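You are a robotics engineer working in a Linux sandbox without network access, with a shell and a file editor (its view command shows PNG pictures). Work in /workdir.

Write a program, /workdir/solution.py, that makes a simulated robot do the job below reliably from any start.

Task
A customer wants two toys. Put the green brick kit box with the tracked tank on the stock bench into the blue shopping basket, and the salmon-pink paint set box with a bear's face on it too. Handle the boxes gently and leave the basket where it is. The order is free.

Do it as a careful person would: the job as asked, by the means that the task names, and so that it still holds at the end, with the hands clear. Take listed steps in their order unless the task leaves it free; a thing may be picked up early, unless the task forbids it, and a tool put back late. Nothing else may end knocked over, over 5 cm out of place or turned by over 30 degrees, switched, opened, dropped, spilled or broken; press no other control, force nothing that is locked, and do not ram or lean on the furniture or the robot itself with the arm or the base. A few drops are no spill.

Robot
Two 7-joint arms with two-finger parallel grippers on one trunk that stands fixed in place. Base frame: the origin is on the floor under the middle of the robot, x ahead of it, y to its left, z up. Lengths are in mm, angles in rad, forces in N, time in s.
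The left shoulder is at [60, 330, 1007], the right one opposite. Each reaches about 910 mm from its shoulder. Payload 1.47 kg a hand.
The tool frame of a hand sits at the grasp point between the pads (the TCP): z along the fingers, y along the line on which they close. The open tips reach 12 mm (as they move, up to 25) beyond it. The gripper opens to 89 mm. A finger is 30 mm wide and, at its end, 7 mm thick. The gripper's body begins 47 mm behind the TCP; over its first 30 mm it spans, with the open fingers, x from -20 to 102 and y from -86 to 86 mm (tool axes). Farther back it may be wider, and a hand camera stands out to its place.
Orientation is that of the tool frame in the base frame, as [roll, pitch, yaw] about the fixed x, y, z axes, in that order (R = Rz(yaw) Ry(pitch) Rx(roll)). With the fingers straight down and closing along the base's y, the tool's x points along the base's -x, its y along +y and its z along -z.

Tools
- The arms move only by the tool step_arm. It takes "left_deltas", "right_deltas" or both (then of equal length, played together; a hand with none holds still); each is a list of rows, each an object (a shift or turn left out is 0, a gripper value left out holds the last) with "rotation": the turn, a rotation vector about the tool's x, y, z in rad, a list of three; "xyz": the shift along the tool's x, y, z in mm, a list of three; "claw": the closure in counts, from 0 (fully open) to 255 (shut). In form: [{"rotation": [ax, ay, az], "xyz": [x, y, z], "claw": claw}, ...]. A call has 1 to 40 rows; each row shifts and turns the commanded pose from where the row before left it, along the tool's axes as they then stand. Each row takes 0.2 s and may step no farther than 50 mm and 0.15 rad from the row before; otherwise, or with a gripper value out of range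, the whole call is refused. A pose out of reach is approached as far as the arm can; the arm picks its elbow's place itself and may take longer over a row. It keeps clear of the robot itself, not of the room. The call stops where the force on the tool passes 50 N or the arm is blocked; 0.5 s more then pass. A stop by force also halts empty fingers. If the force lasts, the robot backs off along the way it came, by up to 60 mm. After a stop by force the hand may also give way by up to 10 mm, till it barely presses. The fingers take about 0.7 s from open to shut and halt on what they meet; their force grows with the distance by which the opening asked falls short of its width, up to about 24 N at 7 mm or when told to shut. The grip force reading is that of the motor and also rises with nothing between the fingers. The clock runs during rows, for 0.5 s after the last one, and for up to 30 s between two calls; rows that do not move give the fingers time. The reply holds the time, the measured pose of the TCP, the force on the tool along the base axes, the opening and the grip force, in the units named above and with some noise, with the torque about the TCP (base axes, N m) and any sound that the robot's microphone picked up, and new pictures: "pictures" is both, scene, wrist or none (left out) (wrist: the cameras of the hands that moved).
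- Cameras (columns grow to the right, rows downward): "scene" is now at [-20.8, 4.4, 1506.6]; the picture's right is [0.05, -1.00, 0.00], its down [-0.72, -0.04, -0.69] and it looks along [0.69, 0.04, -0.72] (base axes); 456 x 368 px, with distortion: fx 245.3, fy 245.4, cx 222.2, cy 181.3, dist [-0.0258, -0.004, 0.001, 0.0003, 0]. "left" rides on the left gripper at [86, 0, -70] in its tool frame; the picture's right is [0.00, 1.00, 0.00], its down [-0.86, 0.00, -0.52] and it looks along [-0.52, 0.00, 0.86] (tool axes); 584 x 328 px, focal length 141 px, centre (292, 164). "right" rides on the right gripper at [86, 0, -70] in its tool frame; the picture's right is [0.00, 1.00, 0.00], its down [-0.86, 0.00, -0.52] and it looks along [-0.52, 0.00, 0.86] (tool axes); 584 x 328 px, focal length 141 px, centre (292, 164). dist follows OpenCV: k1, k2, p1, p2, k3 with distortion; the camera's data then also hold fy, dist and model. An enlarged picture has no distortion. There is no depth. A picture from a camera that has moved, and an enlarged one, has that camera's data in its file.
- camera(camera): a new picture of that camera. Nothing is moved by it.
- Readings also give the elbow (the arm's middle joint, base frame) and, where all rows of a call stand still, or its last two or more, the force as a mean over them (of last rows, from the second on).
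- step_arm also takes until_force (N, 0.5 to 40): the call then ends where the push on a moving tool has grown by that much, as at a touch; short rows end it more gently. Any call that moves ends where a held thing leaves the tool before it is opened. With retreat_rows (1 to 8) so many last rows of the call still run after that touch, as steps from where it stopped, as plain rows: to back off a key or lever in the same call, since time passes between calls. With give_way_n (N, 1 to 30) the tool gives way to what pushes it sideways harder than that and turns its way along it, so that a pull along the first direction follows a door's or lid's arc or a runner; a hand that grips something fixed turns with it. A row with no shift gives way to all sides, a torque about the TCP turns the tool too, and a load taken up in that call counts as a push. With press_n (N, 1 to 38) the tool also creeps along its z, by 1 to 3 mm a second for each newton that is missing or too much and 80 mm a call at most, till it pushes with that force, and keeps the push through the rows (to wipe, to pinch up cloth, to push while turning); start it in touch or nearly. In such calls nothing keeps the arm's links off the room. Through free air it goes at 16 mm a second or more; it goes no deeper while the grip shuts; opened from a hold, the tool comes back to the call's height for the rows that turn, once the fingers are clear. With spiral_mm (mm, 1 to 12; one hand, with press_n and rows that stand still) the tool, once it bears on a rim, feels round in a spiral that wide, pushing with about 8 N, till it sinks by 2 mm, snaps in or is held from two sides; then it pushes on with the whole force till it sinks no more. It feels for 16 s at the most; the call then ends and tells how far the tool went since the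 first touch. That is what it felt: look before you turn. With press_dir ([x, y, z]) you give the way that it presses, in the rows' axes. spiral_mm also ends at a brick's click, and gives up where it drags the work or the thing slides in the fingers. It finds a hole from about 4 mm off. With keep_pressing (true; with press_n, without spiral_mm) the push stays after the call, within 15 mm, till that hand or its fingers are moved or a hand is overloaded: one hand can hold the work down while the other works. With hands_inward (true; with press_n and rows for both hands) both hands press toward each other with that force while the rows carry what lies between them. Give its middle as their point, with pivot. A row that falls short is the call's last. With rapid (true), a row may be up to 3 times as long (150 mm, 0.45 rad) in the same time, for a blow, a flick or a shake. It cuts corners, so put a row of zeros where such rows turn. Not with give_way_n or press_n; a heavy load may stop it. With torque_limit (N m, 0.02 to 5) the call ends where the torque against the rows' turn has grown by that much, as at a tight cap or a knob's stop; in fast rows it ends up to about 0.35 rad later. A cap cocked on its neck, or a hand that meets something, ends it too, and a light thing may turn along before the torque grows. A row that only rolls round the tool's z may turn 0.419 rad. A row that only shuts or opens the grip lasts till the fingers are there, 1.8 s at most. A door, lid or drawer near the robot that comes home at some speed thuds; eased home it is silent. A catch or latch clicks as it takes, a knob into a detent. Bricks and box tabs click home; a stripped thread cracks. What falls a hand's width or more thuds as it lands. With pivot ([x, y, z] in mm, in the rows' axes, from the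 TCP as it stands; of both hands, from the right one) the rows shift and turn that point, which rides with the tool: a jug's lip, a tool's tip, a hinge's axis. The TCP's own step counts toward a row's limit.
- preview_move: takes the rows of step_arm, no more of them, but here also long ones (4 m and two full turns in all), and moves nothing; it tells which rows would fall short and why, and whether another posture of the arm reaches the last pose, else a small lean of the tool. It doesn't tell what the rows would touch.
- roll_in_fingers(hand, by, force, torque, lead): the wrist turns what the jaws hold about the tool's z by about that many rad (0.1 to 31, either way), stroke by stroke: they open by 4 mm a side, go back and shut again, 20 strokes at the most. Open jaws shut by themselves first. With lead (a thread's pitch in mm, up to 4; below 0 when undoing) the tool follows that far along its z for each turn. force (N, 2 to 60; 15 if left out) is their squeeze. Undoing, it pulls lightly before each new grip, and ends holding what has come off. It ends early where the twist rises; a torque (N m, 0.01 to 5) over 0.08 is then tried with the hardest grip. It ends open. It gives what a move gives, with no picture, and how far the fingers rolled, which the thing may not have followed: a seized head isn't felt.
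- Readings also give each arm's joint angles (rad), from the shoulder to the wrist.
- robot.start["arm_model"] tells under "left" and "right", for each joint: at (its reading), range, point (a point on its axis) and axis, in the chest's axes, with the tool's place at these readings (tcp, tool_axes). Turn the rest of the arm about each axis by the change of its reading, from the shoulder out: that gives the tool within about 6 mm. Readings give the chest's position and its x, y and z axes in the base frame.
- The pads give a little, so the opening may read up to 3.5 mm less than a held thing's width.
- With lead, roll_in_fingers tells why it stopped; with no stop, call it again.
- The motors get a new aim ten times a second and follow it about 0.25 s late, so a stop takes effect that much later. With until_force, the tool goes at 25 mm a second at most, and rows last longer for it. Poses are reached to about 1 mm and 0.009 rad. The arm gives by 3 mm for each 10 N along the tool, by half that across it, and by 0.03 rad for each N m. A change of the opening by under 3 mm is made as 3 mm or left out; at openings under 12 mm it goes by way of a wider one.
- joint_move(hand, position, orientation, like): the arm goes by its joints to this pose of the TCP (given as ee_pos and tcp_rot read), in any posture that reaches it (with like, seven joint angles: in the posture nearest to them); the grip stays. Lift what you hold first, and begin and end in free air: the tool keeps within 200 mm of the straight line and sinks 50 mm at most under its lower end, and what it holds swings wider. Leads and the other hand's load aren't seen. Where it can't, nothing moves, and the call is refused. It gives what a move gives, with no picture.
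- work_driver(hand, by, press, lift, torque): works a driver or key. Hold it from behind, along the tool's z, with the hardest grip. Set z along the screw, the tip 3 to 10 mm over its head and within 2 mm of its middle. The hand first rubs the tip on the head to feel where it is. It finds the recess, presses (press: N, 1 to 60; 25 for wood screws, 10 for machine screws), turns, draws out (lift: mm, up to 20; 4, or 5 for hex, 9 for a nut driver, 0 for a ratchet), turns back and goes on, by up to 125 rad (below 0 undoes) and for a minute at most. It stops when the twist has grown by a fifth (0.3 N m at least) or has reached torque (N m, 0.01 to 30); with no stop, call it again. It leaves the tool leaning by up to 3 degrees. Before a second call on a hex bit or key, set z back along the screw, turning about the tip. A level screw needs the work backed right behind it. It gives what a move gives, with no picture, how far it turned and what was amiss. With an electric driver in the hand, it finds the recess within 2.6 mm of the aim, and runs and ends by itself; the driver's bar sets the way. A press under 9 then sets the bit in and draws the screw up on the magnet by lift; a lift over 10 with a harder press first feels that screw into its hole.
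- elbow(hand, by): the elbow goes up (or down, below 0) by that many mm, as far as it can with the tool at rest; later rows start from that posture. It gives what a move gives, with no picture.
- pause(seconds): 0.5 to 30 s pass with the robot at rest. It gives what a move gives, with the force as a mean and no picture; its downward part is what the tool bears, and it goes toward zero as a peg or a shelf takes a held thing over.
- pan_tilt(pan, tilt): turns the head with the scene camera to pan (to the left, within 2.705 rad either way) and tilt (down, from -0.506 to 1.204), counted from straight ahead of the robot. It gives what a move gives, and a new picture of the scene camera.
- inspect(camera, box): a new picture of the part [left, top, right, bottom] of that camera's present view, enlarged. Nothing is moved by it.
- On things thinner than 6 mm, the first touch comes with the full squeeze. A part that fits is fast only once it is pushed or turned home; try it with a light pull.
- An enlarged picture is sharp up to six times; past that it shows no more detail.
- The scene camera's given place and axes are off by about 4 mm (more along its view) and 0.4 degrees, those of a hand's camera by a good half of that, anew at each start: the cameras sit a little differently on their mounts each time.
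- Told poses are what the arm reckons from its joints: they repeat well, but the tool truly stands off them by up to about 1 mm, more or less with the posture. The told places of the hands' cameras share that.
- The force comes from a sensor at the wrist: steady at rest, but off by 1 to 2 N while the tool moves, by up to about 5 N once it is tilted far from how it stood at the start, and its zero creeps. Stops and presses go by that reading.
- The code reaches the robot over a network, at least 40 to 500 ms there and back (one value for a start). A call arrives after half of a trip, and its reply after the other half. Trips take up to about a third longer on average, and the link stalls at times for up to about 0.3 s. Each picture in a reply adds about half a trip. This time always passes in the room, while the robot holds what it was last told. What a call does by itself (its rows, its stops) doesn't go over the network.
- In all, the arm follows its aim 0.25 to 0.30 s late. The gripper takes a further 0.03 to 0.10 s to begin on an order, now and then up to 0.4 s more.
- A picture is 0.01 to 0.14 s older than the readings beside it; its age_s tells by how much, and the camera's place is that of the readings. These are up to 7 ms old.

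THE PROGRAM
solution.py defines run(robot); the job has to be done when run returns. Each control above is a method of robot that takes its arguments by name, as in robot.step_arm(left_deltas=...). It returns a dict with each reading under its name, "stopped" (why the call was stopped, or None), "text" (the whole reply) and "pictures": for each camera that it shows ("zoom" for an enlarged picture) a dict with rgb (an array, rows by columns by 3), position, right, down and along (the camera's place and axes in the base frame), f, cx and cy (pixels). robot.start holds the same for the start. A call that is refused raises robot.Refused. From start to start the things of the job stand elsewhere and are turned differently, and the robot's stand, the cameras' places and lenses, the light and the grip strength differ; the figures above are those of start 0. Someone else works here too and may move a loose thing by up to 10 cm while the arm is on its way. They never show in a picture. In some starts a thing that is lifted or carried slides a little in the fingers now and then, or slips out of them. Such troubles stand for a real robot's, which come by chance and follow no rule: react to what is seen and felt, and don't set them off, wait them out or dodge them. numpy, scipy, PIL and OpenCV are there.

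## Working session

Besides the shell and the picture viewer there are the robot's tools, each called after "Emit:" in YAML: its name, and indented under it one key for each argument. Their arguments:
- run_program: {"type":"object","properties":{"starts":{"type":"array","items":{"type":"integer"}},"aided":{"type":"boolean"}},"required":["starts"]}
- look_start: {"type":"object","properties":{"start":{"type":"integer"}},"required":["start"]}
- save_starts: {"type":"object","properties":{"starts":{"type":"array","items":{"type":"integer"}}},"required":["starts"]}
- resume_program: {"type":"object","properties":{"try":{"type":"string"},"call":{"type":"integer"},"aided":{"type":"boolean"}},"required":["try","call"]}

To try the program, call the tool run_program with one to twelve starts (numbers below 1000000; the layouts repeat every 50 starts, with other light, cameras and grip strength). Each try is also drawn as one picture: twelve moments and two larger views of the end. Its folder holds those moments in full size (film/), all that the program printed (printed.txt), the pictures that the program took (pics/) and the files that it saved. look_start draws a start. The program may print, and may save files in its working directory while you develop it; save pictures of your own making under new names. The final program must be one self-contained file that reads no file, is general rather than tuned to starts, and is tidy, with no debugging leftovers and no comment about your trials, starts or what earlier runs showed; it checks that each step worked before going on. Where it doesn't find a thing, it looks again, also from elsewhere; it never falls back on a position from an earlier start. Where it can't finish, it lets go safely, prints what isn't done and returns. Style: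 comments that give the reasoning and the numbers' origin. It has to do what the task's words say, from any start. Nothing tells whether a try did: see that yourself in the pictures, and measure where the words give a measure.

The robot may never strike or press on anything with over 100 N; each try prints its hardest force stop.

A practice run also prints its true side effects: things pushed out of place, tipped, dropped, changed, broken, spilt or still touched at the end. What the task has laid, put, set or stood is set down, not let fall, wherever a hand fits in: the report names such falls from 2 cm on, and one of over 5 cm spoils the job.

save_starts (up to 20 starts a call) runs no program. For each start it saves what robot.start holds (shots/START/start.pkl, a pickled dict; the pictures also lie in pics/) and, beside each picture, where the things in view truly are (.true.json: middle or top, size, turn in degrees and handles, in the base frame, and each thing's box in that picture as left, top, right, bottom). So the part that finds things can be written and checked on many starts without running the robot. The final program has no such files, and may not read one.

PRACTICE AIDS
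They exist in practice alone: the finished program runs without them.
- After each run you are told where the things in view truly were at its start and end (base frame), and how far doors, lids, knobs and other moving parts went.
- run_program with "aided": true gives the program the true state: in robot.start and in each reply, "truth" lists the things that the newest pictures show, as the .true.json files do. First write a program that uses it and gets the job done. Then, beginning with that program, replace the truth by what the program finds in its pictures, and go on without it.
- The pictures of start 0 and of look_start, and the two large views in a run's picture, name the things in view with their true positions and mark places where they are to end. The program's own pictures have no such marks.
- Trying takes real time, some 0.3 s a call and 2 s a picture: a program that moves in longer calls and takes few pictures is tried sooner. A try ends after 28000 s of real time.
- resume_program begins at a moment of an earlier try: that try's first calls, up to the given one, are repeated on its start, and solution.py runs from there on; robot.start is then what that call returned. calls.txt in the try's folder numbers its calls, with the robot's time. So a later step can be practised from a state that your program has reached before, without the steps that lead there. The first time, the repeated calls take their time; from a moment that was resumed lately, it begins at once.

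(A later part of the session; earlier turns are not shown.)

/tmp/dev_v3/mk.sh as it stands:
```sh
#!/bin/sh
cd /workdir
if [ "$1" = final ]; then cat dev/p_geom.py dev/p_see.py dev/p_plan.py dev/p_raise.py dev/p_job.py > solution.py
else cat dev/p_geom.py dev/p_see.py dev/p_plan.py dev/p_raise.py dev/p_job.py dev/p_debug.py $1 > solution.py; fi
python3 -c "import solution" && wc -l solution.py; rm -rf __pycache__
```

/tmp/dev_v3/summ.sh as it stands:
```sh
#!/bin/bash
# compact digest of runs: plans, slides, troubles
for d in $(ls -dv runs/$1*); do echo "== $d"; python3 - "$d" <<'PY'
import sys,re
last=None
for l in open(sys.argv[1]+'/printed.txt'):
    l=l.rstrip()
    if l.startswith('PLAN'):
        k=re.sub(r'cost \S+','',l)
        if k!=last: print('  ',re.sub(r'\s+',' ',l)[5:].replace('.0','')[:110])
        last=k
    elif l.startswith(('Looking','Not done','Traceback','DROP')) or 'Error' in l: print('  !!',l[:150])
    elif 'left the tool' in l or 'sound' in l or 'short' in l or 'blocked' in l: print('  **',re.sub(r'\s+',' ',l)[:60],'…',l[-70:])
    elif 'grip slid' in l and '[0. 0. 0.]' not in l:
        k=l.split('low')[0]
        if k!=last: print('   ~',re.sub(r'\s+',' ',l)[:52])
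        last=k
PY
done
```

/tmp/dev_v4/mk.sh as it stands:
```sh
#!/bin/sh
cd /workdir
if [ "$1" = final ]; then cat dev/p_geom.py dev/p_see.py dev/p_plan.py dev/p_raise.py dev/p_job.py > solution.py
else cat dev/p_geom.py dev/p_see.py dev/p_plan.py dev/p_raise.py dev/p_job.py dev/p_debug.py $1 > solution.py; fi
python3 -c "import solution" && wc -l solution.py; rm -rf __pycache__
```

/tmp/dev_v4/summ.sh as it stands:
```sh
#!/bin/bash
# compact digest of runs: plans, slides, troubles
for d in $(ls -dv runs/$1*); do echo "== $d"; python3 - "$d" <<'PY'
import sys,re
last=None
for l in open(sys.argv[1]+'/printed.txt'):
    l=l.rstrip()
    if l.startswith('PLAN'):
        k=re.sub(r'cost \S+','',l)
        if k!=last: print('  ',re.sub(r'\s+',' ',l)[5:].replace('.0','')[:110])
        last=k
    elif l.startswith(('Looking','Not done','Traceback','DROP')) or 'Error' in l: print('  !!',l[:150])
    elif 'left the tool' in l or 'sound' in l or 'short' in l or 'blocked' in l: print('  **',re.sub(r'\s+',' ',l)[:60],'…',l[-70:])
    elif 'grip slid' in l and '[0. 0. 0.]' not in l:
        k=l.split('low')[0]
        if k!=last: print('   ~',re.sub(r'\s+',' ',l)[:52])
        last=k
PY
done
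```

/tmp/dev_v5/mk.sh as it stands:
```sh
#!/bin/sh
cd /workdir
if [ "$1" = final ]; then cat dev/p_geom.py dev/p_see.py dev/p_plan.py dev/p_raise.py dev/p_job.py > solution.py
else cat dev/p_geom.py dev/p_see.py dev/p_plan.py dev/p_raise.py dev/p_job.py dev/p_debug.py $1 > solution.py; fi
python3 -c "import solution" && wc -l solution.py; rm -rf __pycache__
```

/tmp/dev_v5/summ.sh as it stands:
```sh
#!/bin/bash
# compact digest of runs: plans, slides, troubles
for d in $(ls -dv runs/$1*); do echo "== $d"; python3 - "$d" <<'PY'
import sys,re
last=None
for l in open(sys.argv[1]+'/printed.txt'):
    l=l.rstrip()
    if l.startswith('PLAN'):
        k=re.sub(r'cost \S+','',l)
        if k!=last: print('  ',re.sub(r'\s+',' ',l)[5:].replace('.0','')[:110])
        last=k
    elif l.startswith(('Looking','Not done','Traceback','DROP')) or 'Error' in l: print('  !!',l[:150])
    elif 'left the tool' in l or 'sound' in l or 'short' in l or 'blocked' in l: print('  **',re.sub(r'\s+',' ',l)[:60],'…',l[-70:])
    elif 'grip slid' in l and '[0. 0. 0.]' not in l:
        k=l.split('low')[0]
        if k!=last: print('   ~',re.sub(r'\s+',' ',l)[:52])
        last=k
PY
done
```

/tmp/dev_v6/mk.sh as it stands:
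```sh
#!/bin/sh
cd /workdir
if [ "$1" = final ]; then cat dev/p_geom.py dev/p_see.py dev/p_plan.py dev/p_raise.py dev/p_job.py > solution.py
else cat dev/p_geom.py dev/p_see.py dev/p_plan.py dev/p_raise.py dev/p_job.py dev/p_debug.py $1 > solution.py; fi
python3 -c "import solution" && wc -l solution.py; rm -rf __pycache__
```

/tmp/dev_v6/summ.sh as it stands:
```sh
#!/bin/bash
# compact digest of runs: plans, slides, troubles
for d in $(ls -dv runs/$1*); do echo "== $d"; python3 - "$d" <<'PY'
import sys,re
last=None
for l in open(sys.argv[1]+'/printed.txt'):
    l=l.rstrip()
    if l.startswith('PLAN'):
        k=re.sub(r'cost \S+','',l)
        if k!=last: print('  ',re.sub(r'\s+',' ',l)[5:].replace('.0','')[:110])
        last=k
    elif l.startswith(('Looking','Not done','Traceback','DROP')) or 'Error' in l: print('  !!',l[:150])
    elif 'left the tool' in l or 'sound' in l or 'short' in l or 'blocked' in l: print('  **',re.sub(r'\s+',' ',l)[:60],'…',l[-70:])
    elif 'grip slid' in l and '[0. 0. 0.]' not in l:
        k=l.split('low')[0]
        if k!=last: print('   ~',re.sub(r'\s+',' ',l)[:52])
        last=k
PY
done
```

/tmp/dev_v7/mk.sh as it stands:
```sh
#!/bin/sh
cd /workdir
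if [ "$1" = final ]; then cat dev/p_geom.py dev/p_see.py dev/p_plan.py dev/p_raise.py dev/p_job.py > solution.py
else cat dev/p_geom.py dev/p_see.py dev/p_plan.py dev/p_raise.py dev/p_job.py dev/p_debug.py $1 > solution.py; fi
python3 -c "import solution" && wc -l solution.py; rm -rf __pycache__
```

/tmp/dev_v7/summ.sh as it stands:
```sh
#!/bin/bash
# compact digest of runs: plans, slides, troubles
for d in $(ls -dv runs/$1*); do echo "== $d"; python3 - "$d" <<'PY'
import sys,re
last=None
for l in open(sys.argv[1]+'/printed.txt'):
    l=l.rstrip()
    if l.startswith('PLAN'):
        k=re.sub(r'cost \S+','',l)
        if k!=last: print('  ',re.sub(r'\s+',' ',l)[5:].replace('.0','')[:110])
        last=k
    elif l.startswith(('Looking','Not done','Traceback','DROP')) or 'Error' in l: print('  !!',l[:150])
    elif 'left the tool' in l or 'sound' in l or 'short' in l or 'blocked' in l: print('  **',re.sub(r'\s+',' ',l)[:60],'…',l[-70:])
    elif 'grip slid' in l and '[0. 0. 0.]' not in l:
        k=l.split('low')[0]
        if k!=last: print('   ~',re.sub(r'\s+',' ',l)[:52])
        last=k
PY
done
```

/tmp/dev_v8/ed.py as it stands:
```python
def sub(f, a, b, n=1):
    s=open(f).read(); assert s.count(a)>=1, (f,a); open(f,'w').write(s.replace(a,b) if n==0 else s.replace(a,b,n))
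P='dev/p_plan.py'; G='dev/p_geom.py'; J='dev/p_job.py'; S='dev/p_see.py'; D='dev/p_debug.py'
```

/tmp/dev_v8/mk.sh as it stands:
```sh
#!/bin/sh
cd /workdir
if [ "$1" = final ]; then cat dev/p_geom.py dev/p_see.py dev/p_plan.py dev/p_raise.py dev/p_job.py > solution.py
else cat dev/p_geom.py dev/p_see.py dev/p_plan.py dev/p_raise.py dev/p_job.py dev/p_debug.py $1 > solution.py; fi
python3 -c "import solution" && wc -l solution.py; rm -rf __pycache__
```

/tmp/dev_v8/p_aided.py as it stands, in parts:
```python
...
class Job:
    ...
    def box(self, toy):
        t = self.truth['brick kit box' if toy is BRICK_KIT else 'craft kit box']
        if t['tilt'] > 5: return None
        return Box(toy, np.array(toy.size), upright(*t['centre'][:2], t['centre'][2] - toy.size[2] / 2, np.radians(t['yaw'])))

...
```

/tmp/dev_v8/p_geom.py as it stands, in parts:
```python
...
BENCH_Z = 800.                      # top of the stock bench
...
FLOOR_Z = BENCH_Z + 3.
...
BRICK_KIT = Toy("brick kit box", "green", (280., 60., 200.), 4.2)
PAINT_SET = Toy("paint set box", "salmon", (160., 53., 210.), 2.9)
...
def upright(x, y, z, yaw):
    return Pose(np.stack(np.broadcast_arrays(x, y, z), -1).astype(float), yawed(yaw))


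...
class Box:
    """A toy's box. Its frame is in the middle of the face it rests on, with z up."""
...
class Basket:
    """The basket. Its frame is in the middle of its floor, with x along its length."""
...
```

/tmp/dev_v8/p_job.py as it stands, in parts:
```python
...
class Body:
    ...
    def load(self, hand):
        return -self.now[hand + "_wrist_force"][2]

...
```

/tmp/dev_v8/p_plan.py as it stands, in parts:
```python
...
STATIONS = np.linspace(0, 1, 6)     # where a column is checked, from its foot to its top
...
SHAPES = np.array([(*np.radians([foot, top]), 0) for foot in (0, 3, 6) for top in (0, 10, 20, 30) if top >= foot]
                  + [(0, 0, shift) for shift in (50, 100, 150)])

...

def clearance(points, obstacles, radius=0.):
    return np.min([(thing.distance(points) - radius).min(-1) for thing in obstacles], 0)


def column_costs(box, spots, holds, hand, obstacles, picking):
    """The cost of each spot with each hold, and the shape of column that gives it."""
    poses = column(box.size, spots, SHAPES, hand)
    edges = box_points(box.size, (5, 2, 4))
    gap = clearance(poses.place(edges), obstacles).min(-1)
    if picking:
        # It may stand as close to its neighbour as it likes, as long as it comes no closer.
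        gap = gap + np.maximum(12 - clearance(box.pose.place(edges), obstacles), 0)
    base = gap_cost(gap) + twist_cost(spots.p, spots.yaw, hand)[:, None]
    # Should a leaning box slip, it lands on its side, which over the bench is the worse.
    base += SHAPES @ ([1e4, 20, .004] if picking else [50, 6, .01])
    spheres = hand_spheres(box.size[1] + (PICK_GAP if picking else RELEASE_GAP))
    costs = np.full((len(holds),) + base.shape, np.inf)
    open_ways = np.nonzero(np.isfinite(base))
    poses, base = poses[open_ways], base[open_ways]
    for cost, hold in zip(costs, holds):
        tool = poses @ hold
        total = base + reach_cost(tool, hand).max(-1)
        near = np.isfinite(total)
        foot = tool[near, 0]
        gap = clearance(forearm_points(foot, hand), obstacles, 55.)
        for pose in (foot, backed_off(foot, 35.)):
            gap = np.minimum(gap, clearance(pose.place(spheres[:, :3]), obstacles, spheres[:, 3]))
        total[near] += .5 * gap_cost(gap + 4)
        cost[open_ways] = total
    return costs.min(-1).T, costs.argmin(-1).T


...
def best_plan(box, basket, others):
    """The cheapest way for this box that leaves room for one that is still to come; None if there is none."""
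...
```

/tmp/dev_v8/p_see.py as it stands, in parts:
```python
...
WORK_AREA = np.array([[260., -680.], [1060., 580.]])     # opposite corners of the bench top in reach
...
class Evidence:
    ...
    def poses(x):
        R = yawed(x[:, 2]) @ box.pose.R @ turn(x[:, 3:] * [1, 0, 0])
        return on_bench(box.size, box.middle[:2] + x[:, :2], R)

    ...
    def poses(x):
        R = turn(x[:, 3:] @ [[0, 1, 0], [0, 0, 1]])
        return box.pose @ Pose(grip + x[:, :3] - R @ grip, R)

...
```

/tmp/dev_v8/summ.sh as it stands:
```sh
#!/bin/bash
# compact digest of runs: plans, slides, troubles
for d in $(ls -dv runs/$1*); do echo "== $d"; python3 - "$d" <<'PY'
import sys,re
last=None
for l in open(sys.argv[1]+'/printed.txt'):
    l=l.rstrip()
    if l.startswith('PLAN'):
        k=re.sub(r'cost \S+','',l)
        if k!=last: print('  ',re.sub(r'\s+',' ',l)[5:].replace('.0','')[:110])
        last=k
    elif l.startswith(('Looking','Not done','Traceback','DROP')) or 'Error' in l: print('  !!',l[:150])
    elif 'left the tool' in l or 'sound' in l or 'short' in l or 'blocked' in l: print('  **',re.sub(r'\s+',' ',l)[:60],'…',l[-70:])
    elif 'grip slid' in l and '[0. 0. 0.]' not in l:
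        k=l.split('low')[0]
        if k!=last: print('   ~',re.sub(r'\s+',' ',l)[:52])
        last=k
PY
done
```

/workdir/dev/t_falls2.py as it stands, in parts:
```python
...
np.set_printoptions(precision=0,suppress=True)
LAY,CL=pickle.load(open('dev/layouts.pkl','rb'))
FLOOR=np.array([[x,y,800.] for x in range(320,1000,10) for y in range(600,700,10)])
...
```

View /tmp/v1.png

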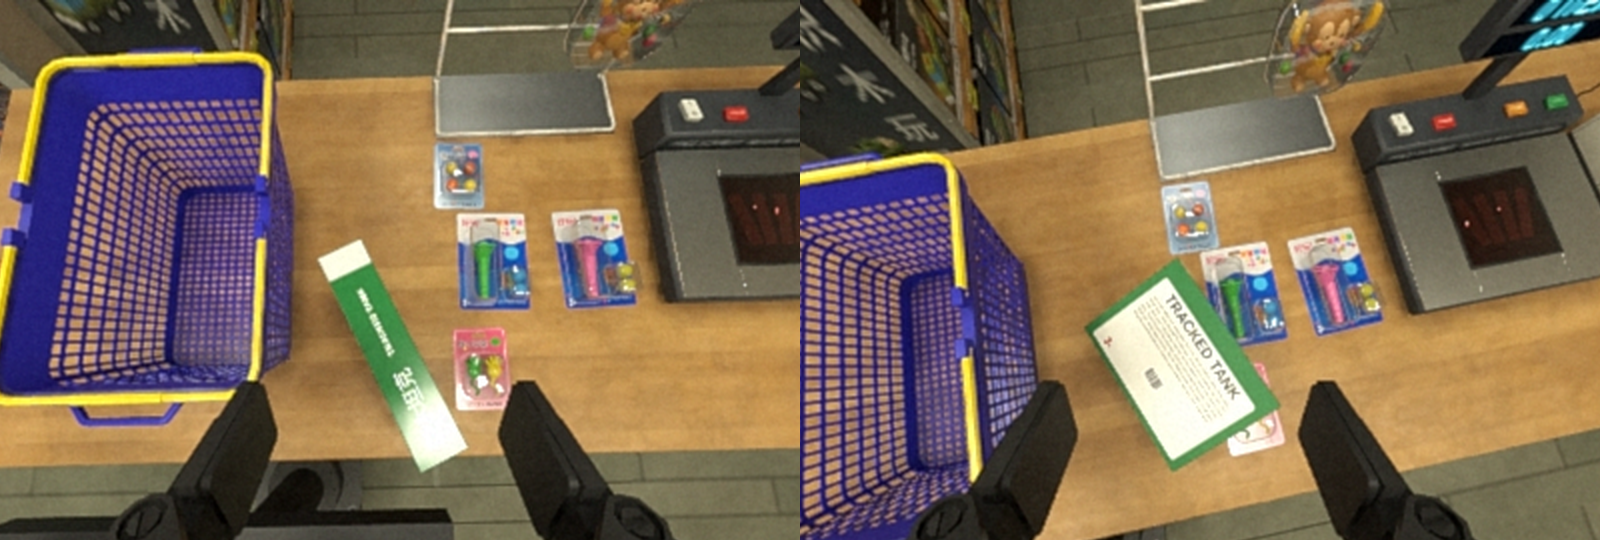

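```bash
cd /workdir; grep -h PACKS runs/037_start257/printed.txt runs/035_start257/printed.txt | cut -c1-300; grep -v "handles\|agree" runs/035_start257/printed.txt | cut -c1-150 | head -24; grep -v "handles\|agree\|truth" runs/037_start257/printed.txt | cut -c1-150 | head -12; python3 - <<'E'
import pickle,glob
for f in ['runs/037_start257/log2.pkl']:
    L=pickle.load(open(f,'rb'))
    for k,v in L[-1]['truth'].items(): print(k,v['centre'],v['size'],v['yaw'],v.get('foot_top_z'))
E
```

```text
PACKS brick  [562, -400, 845] -142 t90
PACKS brick  [500, -315, 845] -146 t90 | blow p [668, -570, 823] -91 t90 | sticky [399, -442, 814] -81 t90 | bouncy [853, -504, 814] -93 t90
        truth [('brick', [562.0, -400.0, 845.0], -142.0, 90), ('shopp', [878.0, 14.0, 908.0], 88.0, 0), ('craft', [458.0, 249.0, 905.0], 170.0, 0)]
{'name': 'brick kit box', 'centre': [562.0, -400.0, 845.0], 'size': [280.0, 60.0, 200.0], 'yaw': -142.0, 'tilt': 90, 'foot_top_z': [800.0, 890.0]}
[('brick kit box', [562.0, -400.0, 845.0], [280.0, 60.0, 200.0], -142.0), ('shopping basket', [878.0, 14.0, 908.0], [506.0, 310.0, 216.0], 88.0), ('cr
corner [ 513.2 -565.   875. ] [0.1 1.  0. ]
  2   71.6 r travel<_run                [517, -532, 1026] F [-0.2, 0.0, -0.2] w 88.8 0.1 el [128, -357, 1296] q7 -1.9 
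        truth [('brick', [562.0, -400.0, 845.0], -142.0, 90), ('shopp', [878.0, 14.0, 908.0], 88.0, 0), ('craft', [458.0, 249.0, 905.0], 170.0, 0)]
  4   78.3 r _run<_run_code             [518, -533, 895] F [1.3, -0.5, 1.1] w 88.8 0.5 el [157, -365, 1286] q7 -1.9 stopped in row 4 (right hand): the
        truth [('brick', [562.0, -400.0, 845.0], -142.0, 90), ('shopp', [878.0, 14.0, 908.0], 88.0, 0), ('craft', [458.0, 249.0, 905.0], 170.0, 0)]
  6   80.9 r fingers<_run<_run_code     [516, -534, 898] F [-0.3, -0.4, 2.2] w 70.3 0.8 el [155, -365, 1287] q7 -1.9 stopped in row 1 (right hand): th
  7   82.2 r fingers<_run<_run_code     [517, -535, 900] F [-1.9, -0.2, 5.5] w 61.4 5.9 el [155, -365, 1287] q7 -1.9 
  8   83.8 r fingers<_run<_run_code     [517, -536, 903] F [-0.8, 0.1, 3.2] w 50.3 0.8 el [152, -364, 1288] q7 -1.9 stopped in row 1 (right hand): the
  9   85.6 r fingers<_run<_run_code     [518, -536, 905] F [-0.6, -0.1, 2.0] w 40.7 0.0 el [152, -364, 1288] q7 -1.9 stopped in row 1 (right hand): th
        truth [('brick', [582.0, -394.0, 847.0], -145.0, 93), ('shopp', [878.0, 14.0, 908.0], 88.0, 0), ('craft', [458.0, 249.0, 905.0], 170.0, 0)]
 11   86.8 r _run<_run_code             [520, -536, 905] F [1.3, -2.5, 6.5] w 41.1 1.3 el [155, -365, 1287] q7 -1.9 
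        truth [('brick', [582.0, -394.0, 848.0], -145.0, 93), ('shopp', [878.0, 14.0, 908.0], 88.0, 0), ('craft', [458.0, 249.0, 905.0], 170.0, 0)]
 13   88.3 r _run<_run_code             [520, -536, 905] F [-2.2, 0.0, 3.0] w 39.6 0.6 el [154, -364, 1287] q7 -1.9 stopped in row 1 (right hand): the
 14   89.5 r fingers<_run<_run_code     [520, -536, 903] F [0.3, -0.6, 0.3] w 88.8 0.1 el [156, -365, 1287] q7 -1.9 
 15   91.2 r withdraw<_run              [519, -536, 964] F [-0.1, -0.1, -0.4] w 88.8 0.0 el [136, -359, 1293] q7 -1.9 
 16   92.8 r withdraw<_run              [519, -536, 1120] F [-0.1, 0.0, -0.1] w 88.8 0.2 el [134, -359, 1294] q7 -1.9 
 17   95.3 r travel<_run                [518, -525, 1025] F [-0.3, -0.5, -0.2] w 88.8 0.1 el [128, -356, 1296] q7 -1.9 
        truth [('brick', [585.0, -394.0, 844.0], -143.0, 90), ('shopp', [878.0, 14.0, 908.0], 88.0, 0), ('craft', [458.0, 249.0, 905.0], 170.0, 0)]
 19  101.8 r _run<_run_code             [519, -525, 896] F [-0.2, -0.2, 1.9] w 89.2 0.7 el [157, -364, 1286] q7 -1.9 stopped in row 4 (right hand): th
        truth [('brick', [585.0, -394.0, 845.0], -143.0, 90), ('shopp', [878.0, 14.0, 908.0], 88.0, 0), ('craft', [458.0, 249.0, 905.0], 170.0, 0)]
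 21  103.4 r fingers<_run<_run_code     [520, -526, 898] F [1.2, -0.8, 4.1] w 70.3 1.8 el [155, -363, 1287] q7 -1.9 
PACKS brick  [562, -400, 845] -142 t90
face 1 [ 0.6 -0.8  0. ] top 890.0
  2   70.6 r travel<_run                [640, -499, 1032] F [-0.2, -0.5, -0.7] w 88.8 0.1 el [229, -390, 1244] q7 0.7 
  4   78.9 r _run<_run_code             [640, -500, 858] F [0.0, -0.1, 0.8] w 88.8 0.4 el [247, -401, 1227] q7 0.7 stopped in row 5 (right hand): the 
  5   84.7 r _run<_run_code             [566, -406, 892] F [0.0, -1.7, -0.7] w 88.8 0.2 el [172, -358, 1281] q7 0.8 
  6   86.5 r _run<_run_code             [578, -423, 1043] F [-0.1, -0.3, 0.0] w 88.8 0.0 el [156, -354, 1288] q7 0.7 
  7   88.2 r withdraw<park<_run         [577, -423, 1102] F [-0.2, -0.3, -0.1] w 88.8 0.0 el [161, -355, 1286] q7 0.7 
  8   89.0 r withdraw<park<_run         [578, -422, 1120] F [0.2, -0.6, -0.3] w 88.8 0.1 el [165, -356, 1284] q7 0.7 
  9   92.3 r travel<park<_run           [330, -520, 1272] F [0.0, -0.3, 0.1] w 88.8 0.1 el [-52, -293, 1280] q7 -0.6 
 10   93.3 r park<_run<_run_code        [331, -519, 1270] F [0.5, -0.1, 0.0] w 88.8 0.0 el [-42, -280, 1282] q7 -0.6 
 12   96.7 r travel<look_from_above<_ru [511, -466, 1231] F [-0.1, -0.5, -0.2] w 88.8 0.0 el [-12, -272, 1290] q7 -0.1 
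PACKS brick  [500, -315, 845] -146 t90 | blow p [668, -570, 823] -91 t90 | sticky [399, -442, 814] -81 t90 | bouncy [853, -504, 814] -93 t90
brick kit box [500.0, -315.0, 845.0] [280.0, 60.0, 200.0] -146.0 [800.0, 890.0]
shopping basket [878.0, 14.0, 908.0] [506.0, 310.0, 216.0] 88.0 [800.0, 1016.0]
craft kit box [458.0, 249.0, 905.0] [160.0, 53.0, 210.0] 170.0 [800.0, 1010.0]
blow pipe toy [668.0, -570.0, 823.0] [135.0, 46.0, 200.0] -91.0 [800.0, 846.0]
sticky hand toy [399.0, -442.0, 814.0] [100.0, 27.0, 150.0] -81.0 [800.0, 827.0]
bouncy ball pack [853.0, -504.0, 814.0] [100.0, 27.0, 150.0] -93.0 [800.0, 827.0]Traceback (most recent call last):
  File "<stdin>", line 4, in <module>
KeyError: 'size'
```

```bash
cd /workdir; cat /tmp/t5.py | head -30; ls runs/054_start1012/pics/*.png | xargs -n1 basename | tr '\n' ' '; sed -n 12,48p runs/054_start1012/calls.txt | tr '\n' ';'; cat dev/mont.py
```

```text
import sys; sys.path.insert(0,'dev')
from t_pics import *; from t_pics import _d
from multiprocessing import Pool
cv2.setNumThreads(1)
def work(run):
    names=sorted(os.path.basename(p)[:-4] for p in glob.glob(f'runs/{run}/pics/*.png'))[3:]; out=[run]
    sets=[(a,b) for a,b in zip(names,names[1:]) if a.endswith('scene') and int(b[:3])-int(a[:3])>1]
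    for s in sets:
        vs=views_of(run,s); k=find_basket(vs[1]); l='  '+s[0][:3]+' '+str(k.pose.p[:2].round())
        for toy in (BRICK_KIT,PAINT_SET):
            b=find_box(vs,toy,k); l+=' | '+_d(b)+(' %.2f'%agreement(vs,b,k) if b else '')
        out.append(l.replace('.0','').replace('tilt 0 ',''))
    return '\n'.join(out)
print('\n'.join(Pool(2).map(work,[os.path.basename(p) for p in sorted(glob.glob('runs/'+sys.argv[1]+'*'))])))
000_left.png 000_right.png 000_scene.png 004_scene.png 006_right.png 009_right.png 012_right.png 015_right.png 020_right.png 022_right.png 026_right.png 029_scene.png 033_right.png 036_right.png 039_right.png 042_right.png 045_right.png 054_scene.png 056_right.png 059_right.png 062_right.png 065_right.png 069_right.png 071_right.png 075_right.png 077_right.png 078_scene.png 079_right.png 089_scene.png 091_left.png 094_left.png 096_left.png 101_left.png 103_left.png 106_left.png 109_left.png 110_scene.png 111_left.png 120_scene.png 122_left.png 12 50.2 s step_arm;13 51.3 s step_arm;14 54.6 s step_arm;15 54.8 s camera;16 56.6 s step_arm;17 56.8 s camera;18 58.4 s step_arm;19 61.9 s step_arm;20 62.0 s camera;21 64.7 s step_arm;22 66.3 s joint_move;23 67.5 s pan_tilt;24 69.7 s step_arm;25 73.0 s step_arm;26 73.2 s camera;27 83.8 s step_arm;28 84.1 s camera;29 103.4 s step_arm;30 103.5 s camera;31 114.0 s step_arm;32 114.2 s camera;33 115.5 s step_arm;34 118.8 s step_arm;35 119.0 s camera;36 120.7 s step_arm;37 122.4 s step_arm;38 124.1 s step_arm;39 125.2 s step_arm;40 128.5 s step_arm;41 129.4 s joint_move;42 130.5 s pan_tilt;43 134.3 s step_arm;44 134.5 s camera;45 142.8 s step_arm;46 143.0 s camera;47 157.3 s step_arm;48 157.5 s camera;import sys
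from PIL import Image, ImageDraw
def mont(files,out,cols=3,scale=1.0,labels=True):
    ims=[Image.open(f).convert('RGB') for f in files]
    ims=[i.resize((int(i.width*scale),int(i.height*scale)),Image.LANCZOS) for i in ims]
    W=max(i.width for i in ims);H=max(i.height for i in ims)
    m=Image.new('RGB',(W*cols,H*((len(ims)+cols-1)//cols)))
    for k,(i,f) in enumerate(zip(ims,files)):
        m.paste(i,((k%cols)*W,(k//cols)*H))
        if labels: ImageDraw.Draw(m).text(((k%cols)*W+3,(k//cols)*H+3),'/'.join(f.split('/')[-3::2]),fill=(255,255,0))
    m.save(out)
if __name__=='__main__':
    mont(sys.argv[4:],sys.argv[1],int(sys.argv[2]),float(sys.argv[3]))
```

```bash
cd /workdir; export OMP_NUM_THREADS=1; python3 /tmp/t5.py 054_start1012; p=runs/054_start1012/pics; python3 dev/mont.py /tmp/v2.png 3 0.9 $p/026_right.png $p/036_right.png $p/039_right.png $p/042_right.png $p/045_right.png $p/059_right.png
```

```text
054_start1012
  004 [557. -55.] | [ 399.5 -441.8  900. ] yaw -8.6 h200 0.85 | [441.8 207.6 905. ] yaw 39.1 h210 0.69
  029 [558. -55.] | [ 477.4 -282.9  900. ] yaw 6.4 h200 0.65 | [440.9 207.3 905. ] yaw 39.7 h210 0.69
  054 [557. -55.] | [ 475.2 -291.9  900. ] yaw -5 h200 0.66 | [440.7 207.3 905. ] yaw 40.1 h210 0.67
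  089 [558. -58.] | [ 559.7 -106.7  900. ] yaw 4.8 h200 0.91 | [438.8 204.8 905. ] yaw 39.4 h210 0.52
  120 [558. -58.] | [ 559.7 -107.   900. ] yaw 5.2 h200 0.81 | [499.2 -25.3 905. ] yaw 4 h210 0.73
```

View /tmp/v2.png

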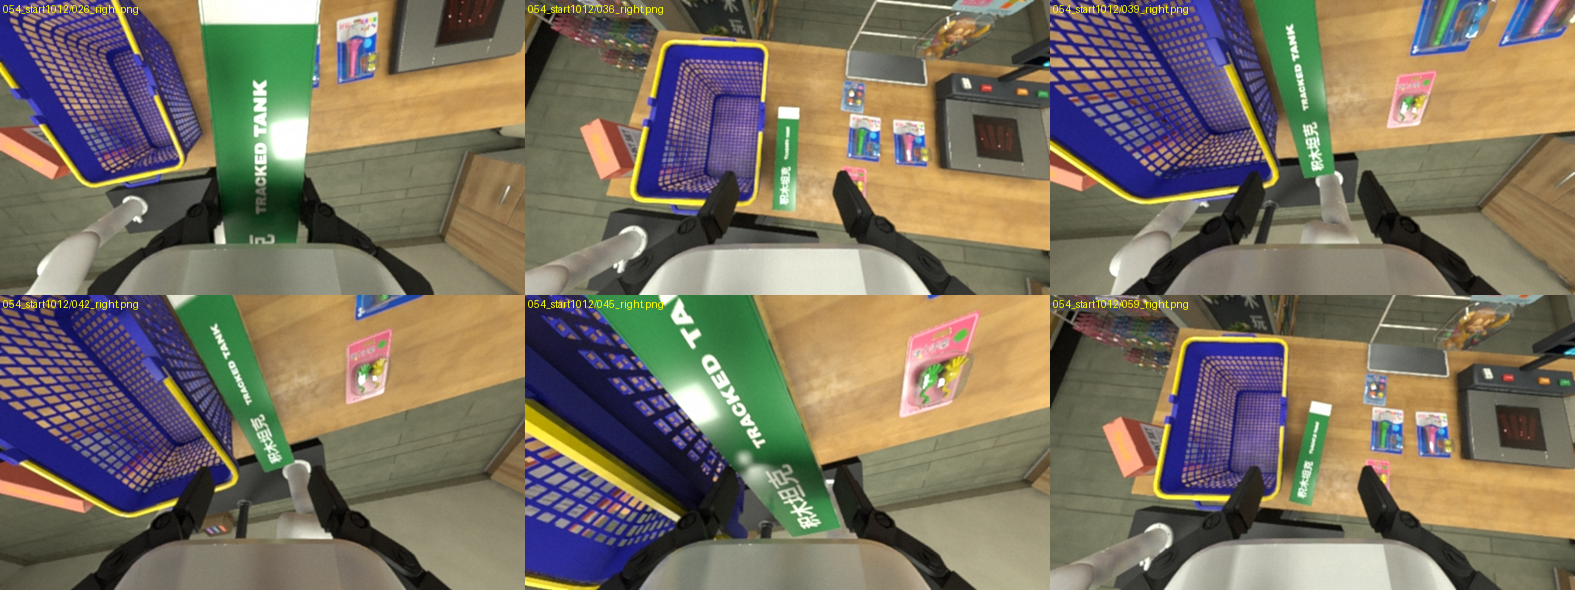

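```bash
cd /workdir; export OMP_NUM_THREADS=1; cat > /tmp/tp.py <<'E'
import sys,os,pickle,time; import numpy as np
exec(''.join(open(f).read() for f in ('dev/p_geom.py','dev/p_see.py',sys.argv[1])))
from multiprocessing import Pool
LAY,CL=pickle.load(open('dev/layouts.pkl','rb'))
def work(n):
    b,k,p=LAY[n]; basket=Basket(upright(k[0],k[1],FLOOR_Z,np.radians(k[2])))
    B=Box(BRICK_KIT,np.array(BRICK_KIT.size),upright(b[0],b[1],BENCH_Z,np.radians(b[2]))); P=Box(PAINT_SET,np.array(PAINT_SET.size),upright(p[0],p[1],BENCH_Z,np.radians(p[2])))
    a=best_plan(B,basket,[P]); c=best_plan(P,basket,[replace(B,pose=a.pose)])
    f=lambda q,t:f"{t[0]:.0f},{t[1]:.0f},{t[2]%180:.0f} {q.pick.hand[0]} t{np.degrees(np.arccos(-q.pick.hold.R[2,2])):.0f} {q.pick.hold.p[0]:.0f},{q.pick.hold.p[2]:.0f} {(SHAPES[[q.pick.shape,q.shape]]*[57.3,57.3,1]).round().astype(int).tolist()}".replace(', ',',')
    return [f'{n}g '+f(a,b),f'{n}s '+f(c,p)]
if __name__=='__main__':
    t=time.time(); R=Pool(2).map(work,sorted(LAY),1); open(sys.argv[2],'w').write('\n'.join(sum(R,[]))+'\n'); print(time.time()-t)
E
python3 /tmp/tp.py dev/p_plan.py /tmp/pl_old.txt
cat > /tmp/e2.py <<'E'
exec(open('dev/ed.py').read())
sub(P,'''for shift in (50, 100, 150)])''','''for shift in (-150, -80, 50, 100, 150)])''')
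sub(P,'''    # Should a leaning box slip, it lands on its side, which over the bench is the worse.
    base += SHAPES @ ([1e4, 20, .004] if picking else [50, 6, .01])
''','''    # Should a leaning box slip, it lands on its side, which over the bench is the worse.
    base += np.abs(SHAPES) @ ([1e4, 20, .004] if picking else [50, 6, .01])
    if picking:
        base += brink_cost(box.size, poses[:, :, len(STATIONS) // 2])
''')
sub(P,'''def clearance(points''','''def brink_cost(size, poses):
    """A box shouldn't hang so near the bench's front edge that it would go over if it fell on its side."""
    fallen = poses.p[..., 0] - np.abs(poses.R[..., 0, 1]) * size[1:].sum() / 2
    return (np.maximum(WORK_AREA[0, 0] + 150 - fallen, 0) / 35) ** 2


def clearance(points''')
E
python3 /tmp/e2.py; python3 /tmp/tp.py dev/p_plan.py /tmp/pl_new.txt; paste -d'|' /tmp/pl_old.txt /tmp/pl_new.txt | awk -F'|' '$1!=$2{split($2,a," "); print $1" -> "a[3],a[4],a[5],a[6]}'
```

```text
226.3635058403015
258.7404477596283
3s 473,292,81 l t28 -0,191 [[0,0,0],[0,20,0]] -> l t28 -0,191 [[0,0,-80],[0,20,0]]
5g 375,-364,6 r t15 -0,175 [[0,0,0],[0,0,50]] -> r t15 -0,175 [[0,0,-80],[0,0,50]]
11s 412,287,106 l t28 -0,191 [[0,0,0],[0,0,0]] -> l t28 -0,191 [[0,0,-150],[0,0,0]]
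12g 401,-437,172 r t15 -0,175 [[0,0,0],[0,0,50]] -> r t15 -0,175 [[0,0,-80],[0,0,50]]
12s 441,206,39 l t28 -0,191 [[0,0,0],[0,0,0]] -> l t28 -0,191 [[0,0,-80],[0,0,0]]
15s 481,326,98 l t28 -14,191 [[0,0,0],[0,10,0]] -> l t38 -0,197 [[0,0,-80],[0,0,50]]
34s 563,231,84 l t28 -14,191 [[0,0,100],[0,0,50]] -> l t38 -14,197 [[0,0,50],[0,0,0]]
35s 438,322,32 l t15 -0,185 [[0,0,0],[0,0,0]] -> l t15 -0,185 [[0,0,-80],[0,0,0]]
36s 425,169,22 l t46 -43,202 [[0,0,0],[0,20,0]] -> l t46 -43,202 [[0,0,-80],[0,20,0]]
```

```bash
cd /workdir; dev/mk.sh
```

```text
1462 solution.py
```

Emit:
run_program:
  starts: [253,61,1015,1012,405,436]
  aided: true

```text
start 253: the program ran to its end; ended at 192 s after 62 calls; force stops 0; side effects: none; picture: runs/056_start253/film.png
truly, at the start (base frame, mm): brick kit box middle [482.0, -221.0, 900.0], turned 180.0 degrees; shopping basket middle [739.0, 139.0, 908.0], turned 77.0 degrees; craft kit box middle [473.0, 292.0, 905.0], turned 81.0 degrees
truly, at the end (base frame, mm): brick kit box middle [765.0, 134.0, 903.0], turned -118.0 degrees; shopping basket middle [739.0, 139.0, 908.0], turned 77.0 degrees; craft kit box middle [711.0, 212.0, 908.0], turned 62.0 degrees
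truly, parts that move: left basket handle turns from 0 (shut) to 97 (open) degrees: -0 at the start, -0 to -0 on the way, -0 at the end; right basket handle turns from 0 (shut) to 97 (open) degrees: -0 at the start, -0 to -0 on the way, -0 at the end; top bench drawer unit drawer slides from 0 (shut) to 475 (open) mm: 0 at the start, 0 to 0 on the way, 0 at the end

start 61: the program ran to its end; ended at 270 s after 101 calls; force stops 0; side effects: none; picture: runs/056_start61/film.png
truly, at the start (base frame, mm): brick kit box middle [603.0, -379.0, 900.0], turned -17.0 degrees; shopping basket middle [607.0, -17.0, 908.0], turned 175.0 degrees; craft kit box middle [412.0, 287.0, 905.0], turned -74.0 degrees; right basket handle middle [442.0, -2.0, 1021.0], turned to -0.0 degrees (shut 0.0, open 97.0)
truly, at the end (base frame, mm): brick kit box middle [607.0, -54.0, 903.0], turned -5.0 degrees; shopping basket middle [607.0, -17.0, 908.0], turned 175.0 degrees; craft kit box middle [555.0, 41.0, 908.0], turned -5.0 degrees
truly, parts that move: right basket handle turns from 0 (shut) to 97 (open) degrees: -0 at the start, -0 to -0 on the way, -0 at the end; left basket handle turns from 0 (shut) to 97 (open) degrees: -0 at the start, -0 to -0 on the way, -0 at the end; top bench drawer unit drawer slides from 0 (shut) to 475 (open) mm: 0 at the start, 0 to 0 on the way, 0 at the end

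start 1015: the program ran to its end; ended at 571 s after 156 calls; force stops 0; side effects: craft pink on the floor; picture: runs/056_start1015/film.png
truly, at the start (base frame, mm): brick kit box middle [663.0, -287.0, 900.0], turned 170.0 degrees; shopping basket middle [700.0, -50.0, 908.0], turned 0.0 degrees; craft kit box middle [481.0, 326.0, 905.0], turned 98.0 degrees; left basket handle middle [534.0, -50.0, 1021.0], turned to -0.0 degrees (shut 0.0, open 97.0)
truly, at the end (base frame, mm): brick kit box middle [694.0, -102.0, 903.0], turned 180.0 degrees; shopping basket middle [700.0, -50.0, 908.0], turned 0.0 degrees; craft kit box middle [94.0, 340.0, 26.0], turned 95.0 degrees
truly, parts that move: left basket handle turns from 0 (shut) to 97 (open) degrees: -0 at the start, -0 to -0 on the way, -0 at the end; right basket handle turns from 0 (shut) to 97 (open) degrees: -0 at the start, -0 to -0 on the way, -0 at the end; top bench drawer unit drawer slides from 0 (shut) to 475 (open) mm: 0 at the start, 0 to 0 on the way, 0 at the end

start 1012: the program ran to its end; ended at 173 s after 62 calls; force stops 0; side effects: none; picture: runs/056_start1012/film.png
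truly, at the start (base frame, mm): brick kit box middle [401.0, -437.0, 900.0], turned -8.0 degrees; shopping basket middle [559.0, -58.0, 908.0], turned 4.0 degrees; craft kit box middle [441.0, 206.0, 905.0], turned -141.0 degrees; left basket handle middle [394.0, -70.0, 1021.0], turned to -0.0 degrees (shut 0.0, open 97.0); right basket handle middle [724.0, -46.0, 1021.0], turned to -0.0 degrees (shut 0.0, open 97.0)
truly, at the end (base frame, mm): brick kit box middle [567.0, -93.0, 903.0], turned 12.0 degrees; shopping basket middle [559.0, -58.0, 908.0], turned 4.0 degrees; craft kit box middle [495.0, -11.0, 908.0], turned -175.0 degrees
truly, parts that move: left basket handle turns from 0 (shut) to 97 (open) degrees: -0 at the start, -0 to -0 on the way, -0 at the end; right basket handle turns from 0 (shut) to 97 (open) degrees: -0 at the start, -0 to -0 on the way, -0 at the end; top bench drawer unit drawer slides from 0 (shut) to 475 (open) mm: 0 at the start, 0 to 0 on the way, 0 at the end

start 405: the program ran to its end; ended at 162 s after 60 calls; force stops 0; side effects: none; picture: runs/056_start405/film.png
truly, at the start (base frame, mm): brick kit box middle [375.0, -364.0, 900.0], turned -174.0 degrees; shopping basket middle [570.0, -4.0, 908.0], turned -6.0 degrees; craft kit box middle [668.0, 330.0, 905.0], turned 19.0 degrees; left basket handle middle [405.0, 13.0, 1021.0], turned to -0.0 degrees (shut 0.0, open 97.0)
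truly, at the end (base frame, mm): brick kit box middle [561.0, -44.0, 903.0], turned -179.0 degrees; shopping basket middle [570.0, -4.0, 908.0], turned -6.0 degrees; craft kit box middle [550.0, 48.0, 908.0], turned -6.0 degrees
truly, parts that move: left basket handle turns from 0 (shut) to 97 (open) degrees: -0 at the start, -0 to -0 on the way, -0 at the end; right basket handle turns from 0 (shut) to 97 (open) degrees: -0 at the start, -0 to -0 on the way, -0 at the end; top bench drawer unit drawer slides from 0 (shut) to 475 (open) mm: 0 at the start, 0 to 0 on the way, 0 at the end

start 436: the program ran to its end; ended at 495 s after 177 calls; force stops 0; side effects: none; picture: runs/056_start436/film.png
truly, at the start (base frame, mm): brick kit box middle [817.0, -413.0, 900.0], turned 2.0 degrees; shopping basket middle [832.0, 1.0, 908.0], turned -123.0 degrees; craft kit box middle [425.0, 169.0, 905.0], turned 22.0 degrees
truly, at the end (base frame, mm): brick kit box middle [833.0, -25.0, 903.0], turned 35.0 degrees; shopping basket middle [832.0, 1.0, 908.0], turned -123.0 degrees; craft kit box middle [844.0, 92.0, 908.0], turned 27.0 degrees
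truly, parts that move: right basket handle turns from 0 (shut) to 97 (open) degrees: -0 at the start, -0 to -0 on the way, -0 at the end; left basket handle turns from 0 (shut) to 97 (open) degrees: -0 at the start, -0 to -0 on the way, -0 at the end; top bench drawer unit drawer slides from 0 (shut) to 475 (open) mm: 0 at the start, 0 to 0 on the way, 0 at the end; second bench drawer unit drawer slides from 0 (shut) to 475 (open) mm: 0 at the start, 0 to 0 on the way, 0 at the end
```

```bash
cd /workdir; dev/summ.sh 056 | grep -v "^  \*\*.*held thing" | cut -c1-120
```

```text
== runs/056_start61
   green right cost 0.6/1.4 tilt 28 [ -0. 0. 181.] askew 0 [[0, 0, 0], [0, 0, 50]] [ 0. 37.] 180
   salmon left cost 2.6/4.5 tilt 28 [ -0. 0. 191.] askew -0 [[0, 0, -150], [0, 0, 0]] [-59. 52.] -0
   salmon left cost 2.6/4.5 tilt 28 [ -0. 0. 191.] askew 0 [[0, 0, -150], [0, 0, 0]] [-59. 52.] -0
  !! Looking again: the paint set box slipped out
   salmon left cost 2.6/4.4 tilt 38 [ -0. 0. 197.] askew 0 [[0, 0, -150], [0, 0, 0]] [-15. 52.] -0
  !! Looking again: the paint set box slipped out
   salmon left cost 1.1/2.9 tilt 28 [ -0. 0. 191.] askew 0 [[0, 0, 50], [0, 0, 0]] [-59. 52.] 0
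== runs/056_start253
   green right cost 2.8/7.8 tilt 38 [-25. 0. 187.] askew 0 [[0, 0, 0], [0, 20, 0]] [-10. -26.] -15
   ~  grip slid [ 3.8 0. -2.6] turn -0.5 low 1067 [ 727.7
   salmon left cost 3.4/9.4 tilt 38 [ -0. 0. 197.] askew 0 [[0, 0, -80], [0, 20, 0]] [71. 48.] -15
   ~  grip slid [-1.7 0. 2.2] turn 1.9 low 1061 [ 681.4 2
== runs/056_start405
   green right cost 0.8/2.3 tilt 15 [ -0. 0. 175.] askew 0 [[0, 0, -80], [0, 0, 50]] [ 5. 37.] -173
   salmon left cost 0.8/2.6 tilt 28 [ -0. 0. 191.] askew 0 [[0, 0, 50], [0, 0, 0]] [ 30. -52.] 180
   ~  grip slid [ 1. -0. -1.6] turn -2.3 low 1064 [ 537.6
== runs/056_start436
   green right cost 2.2/8.1 tilt 38 [-25. 0. 187.] askew 0 [[0, 0, 100], [0, 20, 0]] [-23. -17.] -22
   ~  grip slid [-0.2 -0. 2.1] turn -4.4 low 1069 [ 794.9
   salmon left cost 3.5/15.4 tilt 46 [-43. 0. 202.] askew 0 [[0, 0, -80], [0, 20, 0]] [72. 34.] -30
  !! Looking again: the paint set box slipped out
   salmon left cost 3.1/15.5 tilt 46 [-29. 0. 202.] askew 0 [[0, 0, -80], [0, 20, 0]] [86. 41.] -30
  !! Looking again: the paint set box didn't come up
  !! Looking again: the paint set box didn't come up
  !! Looking again: the paint set box slipped out
   push [415.8 243.2 826.5] yaw 18.8 tilt 0 h53 edge 297 now inf push 8.2 (array([531.6, 260. , 843. ]), array([4
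   push [415.8 243.2 826.5] yaw 18.8 tilt 0 h53 edge 297 now inf push 28.8 (array([405.1, 389.8, 858.1]), array([
   push [338.1 231.6 826.5] yaw 13.1 tilt 0 h53 edge 306 now 5.6 push 10.9 (array([331.9, 86.4, 843. ]), array([3
   push [338.1 231.6 826.5] yaw 13.1 tilt 0 h53 edge 306 now inf push 45 None
   swing [258. 300. 826.] [ 348. 218. 1008.] [ 0. -3.] yaw [10. 13.]
   salmon left cost 6.5/19 tilt 46 [-29. 0. 202.] askew 0 [[0, 0, -80], [0, 20, 0]] [86. 41.] -30
   ~  grip slid [ 3.5 -0. 0.9] turn 3.5 low 1065 [ 812. 1
== runs/056_start1012
   green right cost 0.4/1.6 tilt 15 [ -0. 0. 175.] askew 0 [[0, 0, -80], [0, 0, 50]] [ 5. -37.] 8
   ~  grip slid [-0. -0. 6.3] turn -0.3 low 1057 [ 475.2 
   ~  grip slid [-0. -0. 13.5] turn -0.5 low 1056 [ 520.6
   salmon left cost 1.1/3.1 tilt 28 [ -0. 0. 191.] askew 0 [[0, 0, -80], [0, 0, 0]] [-59. 52.] 0
== runs/056_start1015
   green right cost 4.7/7.8 tilt 15 [ -0. 0. 185.] askew 0 [[0, 0, 100], [0, 20, 0]] [ -5. -37.] 7
  !! Looking again: the brick kit box slipped out
   green right cost 5.1/8.4 tilt 28 [ -0. 0. 191.] askew 0 [[0, 0, 0], [0, 10, 0]] [ -6. -49.] 0
  !! Looking again: the brick kit box didn't come up
   green right cost 5/8.3 tilt 28 [ -0. 0. 191.] askew 0 [[0, 0, 0], [0, 10, 0]] [ -6. -49.] -0
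  !! Looking again: the brick kit box slipped out
   salmon left cost 2.7/3.9 tilt 38 [ -0. 0. 197.] askew 0 [[0, 0, -80], [0, 0, 50]] [-59. 39.] -0
  !! Looking again: the paint set box slipped out
  !! Looking again: the paint set box isn't in sight
  !! Looking again: the paint set box isn't in sight
  !! Looking again: the paint set box isn't in sight
  !! Not done: the paint set box is not in the basket.
```

```bash
cd /workdir; for r in 056_start1015 055_start1015 034_start253 056_start436; do echo == $r; cut -c1-165 runs/$r/printed.txt | grep -v "handles\|park<\|travel<look\|fingers<travel\|travel<park\|agree" > /tmp/x.txt; n=$(grep -n "left the\|stopped in row.*the held" /tmp/x.txt | tail -1 | cut -d: -f1); n=$(grep -n "slipped out" /tmp/x.txt | tail -1 | cut -d: -f1); sed -n "$((n-6)),$((n+1))p" /tmp/x.txt; done; ls runs/056_start1015/film
```

```text
== 056_start1015
        grip slid [0. 0. 0.] turn 0.0 low 799 [478.6 327.8 904.4] yaw -81.6 tilt 0 h210
105  275.2 l lift<advance               [478, 327, 1012] F [0.3, 0.2, -1.9] w 52.4 27.2 el [62, 351, 1304] q7 -2.0 
106  279.5 l lift<advance               [557, 325, 1262] F [-0.1, 0.2, -1.9] w 52.4 27.6 el [180, 353, 1279] q7 -1.6 
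        truth [('brick', [694.0, -102.0, 903.0], 180.0, 0), ('shopp', [700.0, -50.0, 908.0], 0.0, 0), ('craft', [558.0, 324.0, 1171.0], 99.0, 0)]
        grip slid [0. 0. 0.] turn 0.0 low 1065 [ 557.1  325.3 1169.9] yaw -81.6 tilt 0 h210
108  281.9 l cross<advance              [567, 251, 1270] F [0.6, 0.4, -0.3] w 0.0 19.6 el [131, 331, 1296] q7 -1.1 stopped in row 6 (left hand): the held thing left 
Looking again: the paint set box slipped out
        truth [('brick', [694.0, -102.0, 903.0], 180.0, 0), ('shopp', [700.0, -50.0, 908.0], 0.0, 0), ('craft', [94.0, 340.0, 26.0], 95.0, 90)]
== 055_start1015
        truth [('brick', [696.0, -101.0, 903.0], 180.0, 0), ('shopp', [700.0, -50.0, 908.0], 0.0, 0), ('craft', [459.0, 287.0, 905.0], 87.0, 0)]
209  501.6 l fingers<lift<advance       [456, 289, 997] F [0.5, 0.0, 0.6] w 52.4 26.9 el [63, 351, 1304] q7 -2.1 
        truth [('brick', [696.0, -101.0, 903.0], 180.0, 0), ('shopp', [700.0, -50.0, 908.0], 0.0, 0), ('craft', [457.0, 287.0, 905.0], 87.0, 1)]
        grip slid [0. 0. 0.] turn 0.0 low 800 [456.2 288.7 904.9] yaw -93.2 tilt 0 h210
211  503.1 l lift<advance               [456, 289, 1012] F [0.4, 0.0, -2.0] w 52.4 27.5 el [58, 352, 1304] q7 -2.0 
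212  506.1 l lift<advance               [456, 287, 1214] F [0.4, 0.1, 0.3] w 0.0 16.3 el [64, 352, 1304] q7 -1.7 stopped in row 12 (left hand): the held thing left t
Looking again: the paint set box slipped out
        truth [('brick', [696.0, -101.0, 903.0], 180.0, 0), ('shopp', [700.0, -50.0, 908.0], 0.0, 0), ('craft', [70.0, 448.0, 26.0], -120.0, 90)]
== 034_start253
        truth [('brick', [760.0, 130.0, 903.0], -118.0, 0), ('shopp', [739.0, 139.0, 908.0], 77.0, 0), ('craft', [473.0, 292.0, 905.0], 81.0, 0)]
 44  163.1 l fingers<lift<advance       [474, 296, 991] F [-0.2, -0.5, -0.1] w 52.4 26.7 el [34, 159, 1249] q7 1.4 
        truth [('brick', [760.0, 130.0, 903.0], -118.0, 0), ('shopp', [739.0, 139.0, 908.0], 77.0, 0), ('craft', [473.0, 292.0, 905.0], 81.0, 0)]
        grip slid [0. 0. 0.] turn 0.0 low 799 [474.4 295.8 904.9] yaw 81.7 tilt 0 h210
 46  165.6 l lift<advance               [473, 297, 1006] F [0.0, -0.2, -2.7] w 52.4 26.8 el [32, 159, 1249] q7 1.4 
 47  167.9 l lift<advance               [474, 297, 1134] F [0.2, -0.5, -0.2] w 0.0 21.7 el [40, 176, 1261] q7 1.3 stopped in row 8 (left hand): the held thing left t
Looking again: the paint set box slipped out
        truth [('brick', [760.0, 130.0, 903.0], -118.0, 0), ('shopp', [739.0, 139.0, 908.0], 77.0, 0), ('craft', [268.0, 466.0, 80.0], -58.0, 90)]
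== 056_start436
        truth [('brick', [833.0, -25.0, 903.0], 35.0, 0), ('shopp', [832.0, 1.0, 908.0], -123.0, 0), ('craft', [407.0, 149.0, 905.0], 19.0, 0)]
106  256.9 l fingers<lift<advance       [376, 137, 1003] F [-0.1, 0.9, 0.0] w 52.4 25.3 el [-187, 185, 1088] q7 0.5 
        truth [('brick', [833.0, -25.0, 903.0], 35.0, 0), ('shopp', [832.0, 1.0, 908.0], -123.0, 0), ('craft', [407.0, 148.0, 905.0], 20.0, 0)]
        grip slid [0. 0. 0.] turn 0.0 low 800 [404.4 146.1 905.9] yaw 19.2 tilt 0 h210
108  258.4 l lift<advance               [377, 137, 1016] F [-0.5, 0.7, -2.8] w 52.4 25.8 el [-184, 183, 1093] q7 0.5 
109  261.4 l lift<advance               [439, 103, 1238] F [-0.6, 0.7, -0.3] w 0.0 20.6 el [-80, 140, 1188] q7 0.4 stopped in row 13 (left hand): the held thing left
Looking again: the paint set box slipped out
        truth [('brick', [833.0, -25.0, 903.0], 35.0, 0), ('shopp', [832.0, 1.0, 908.0], -123.0, 0), ('craft', [418.0, 248.0, 826.0], 18.0, 90)]
00_0s.png
01_36s.png
02_54s.png
03_86s.png
04_109s.png
05_155s.png
06_192s.png
07_234s.png
08_286s.png
09_404s.png
10_485s.png
11_571s.png
```

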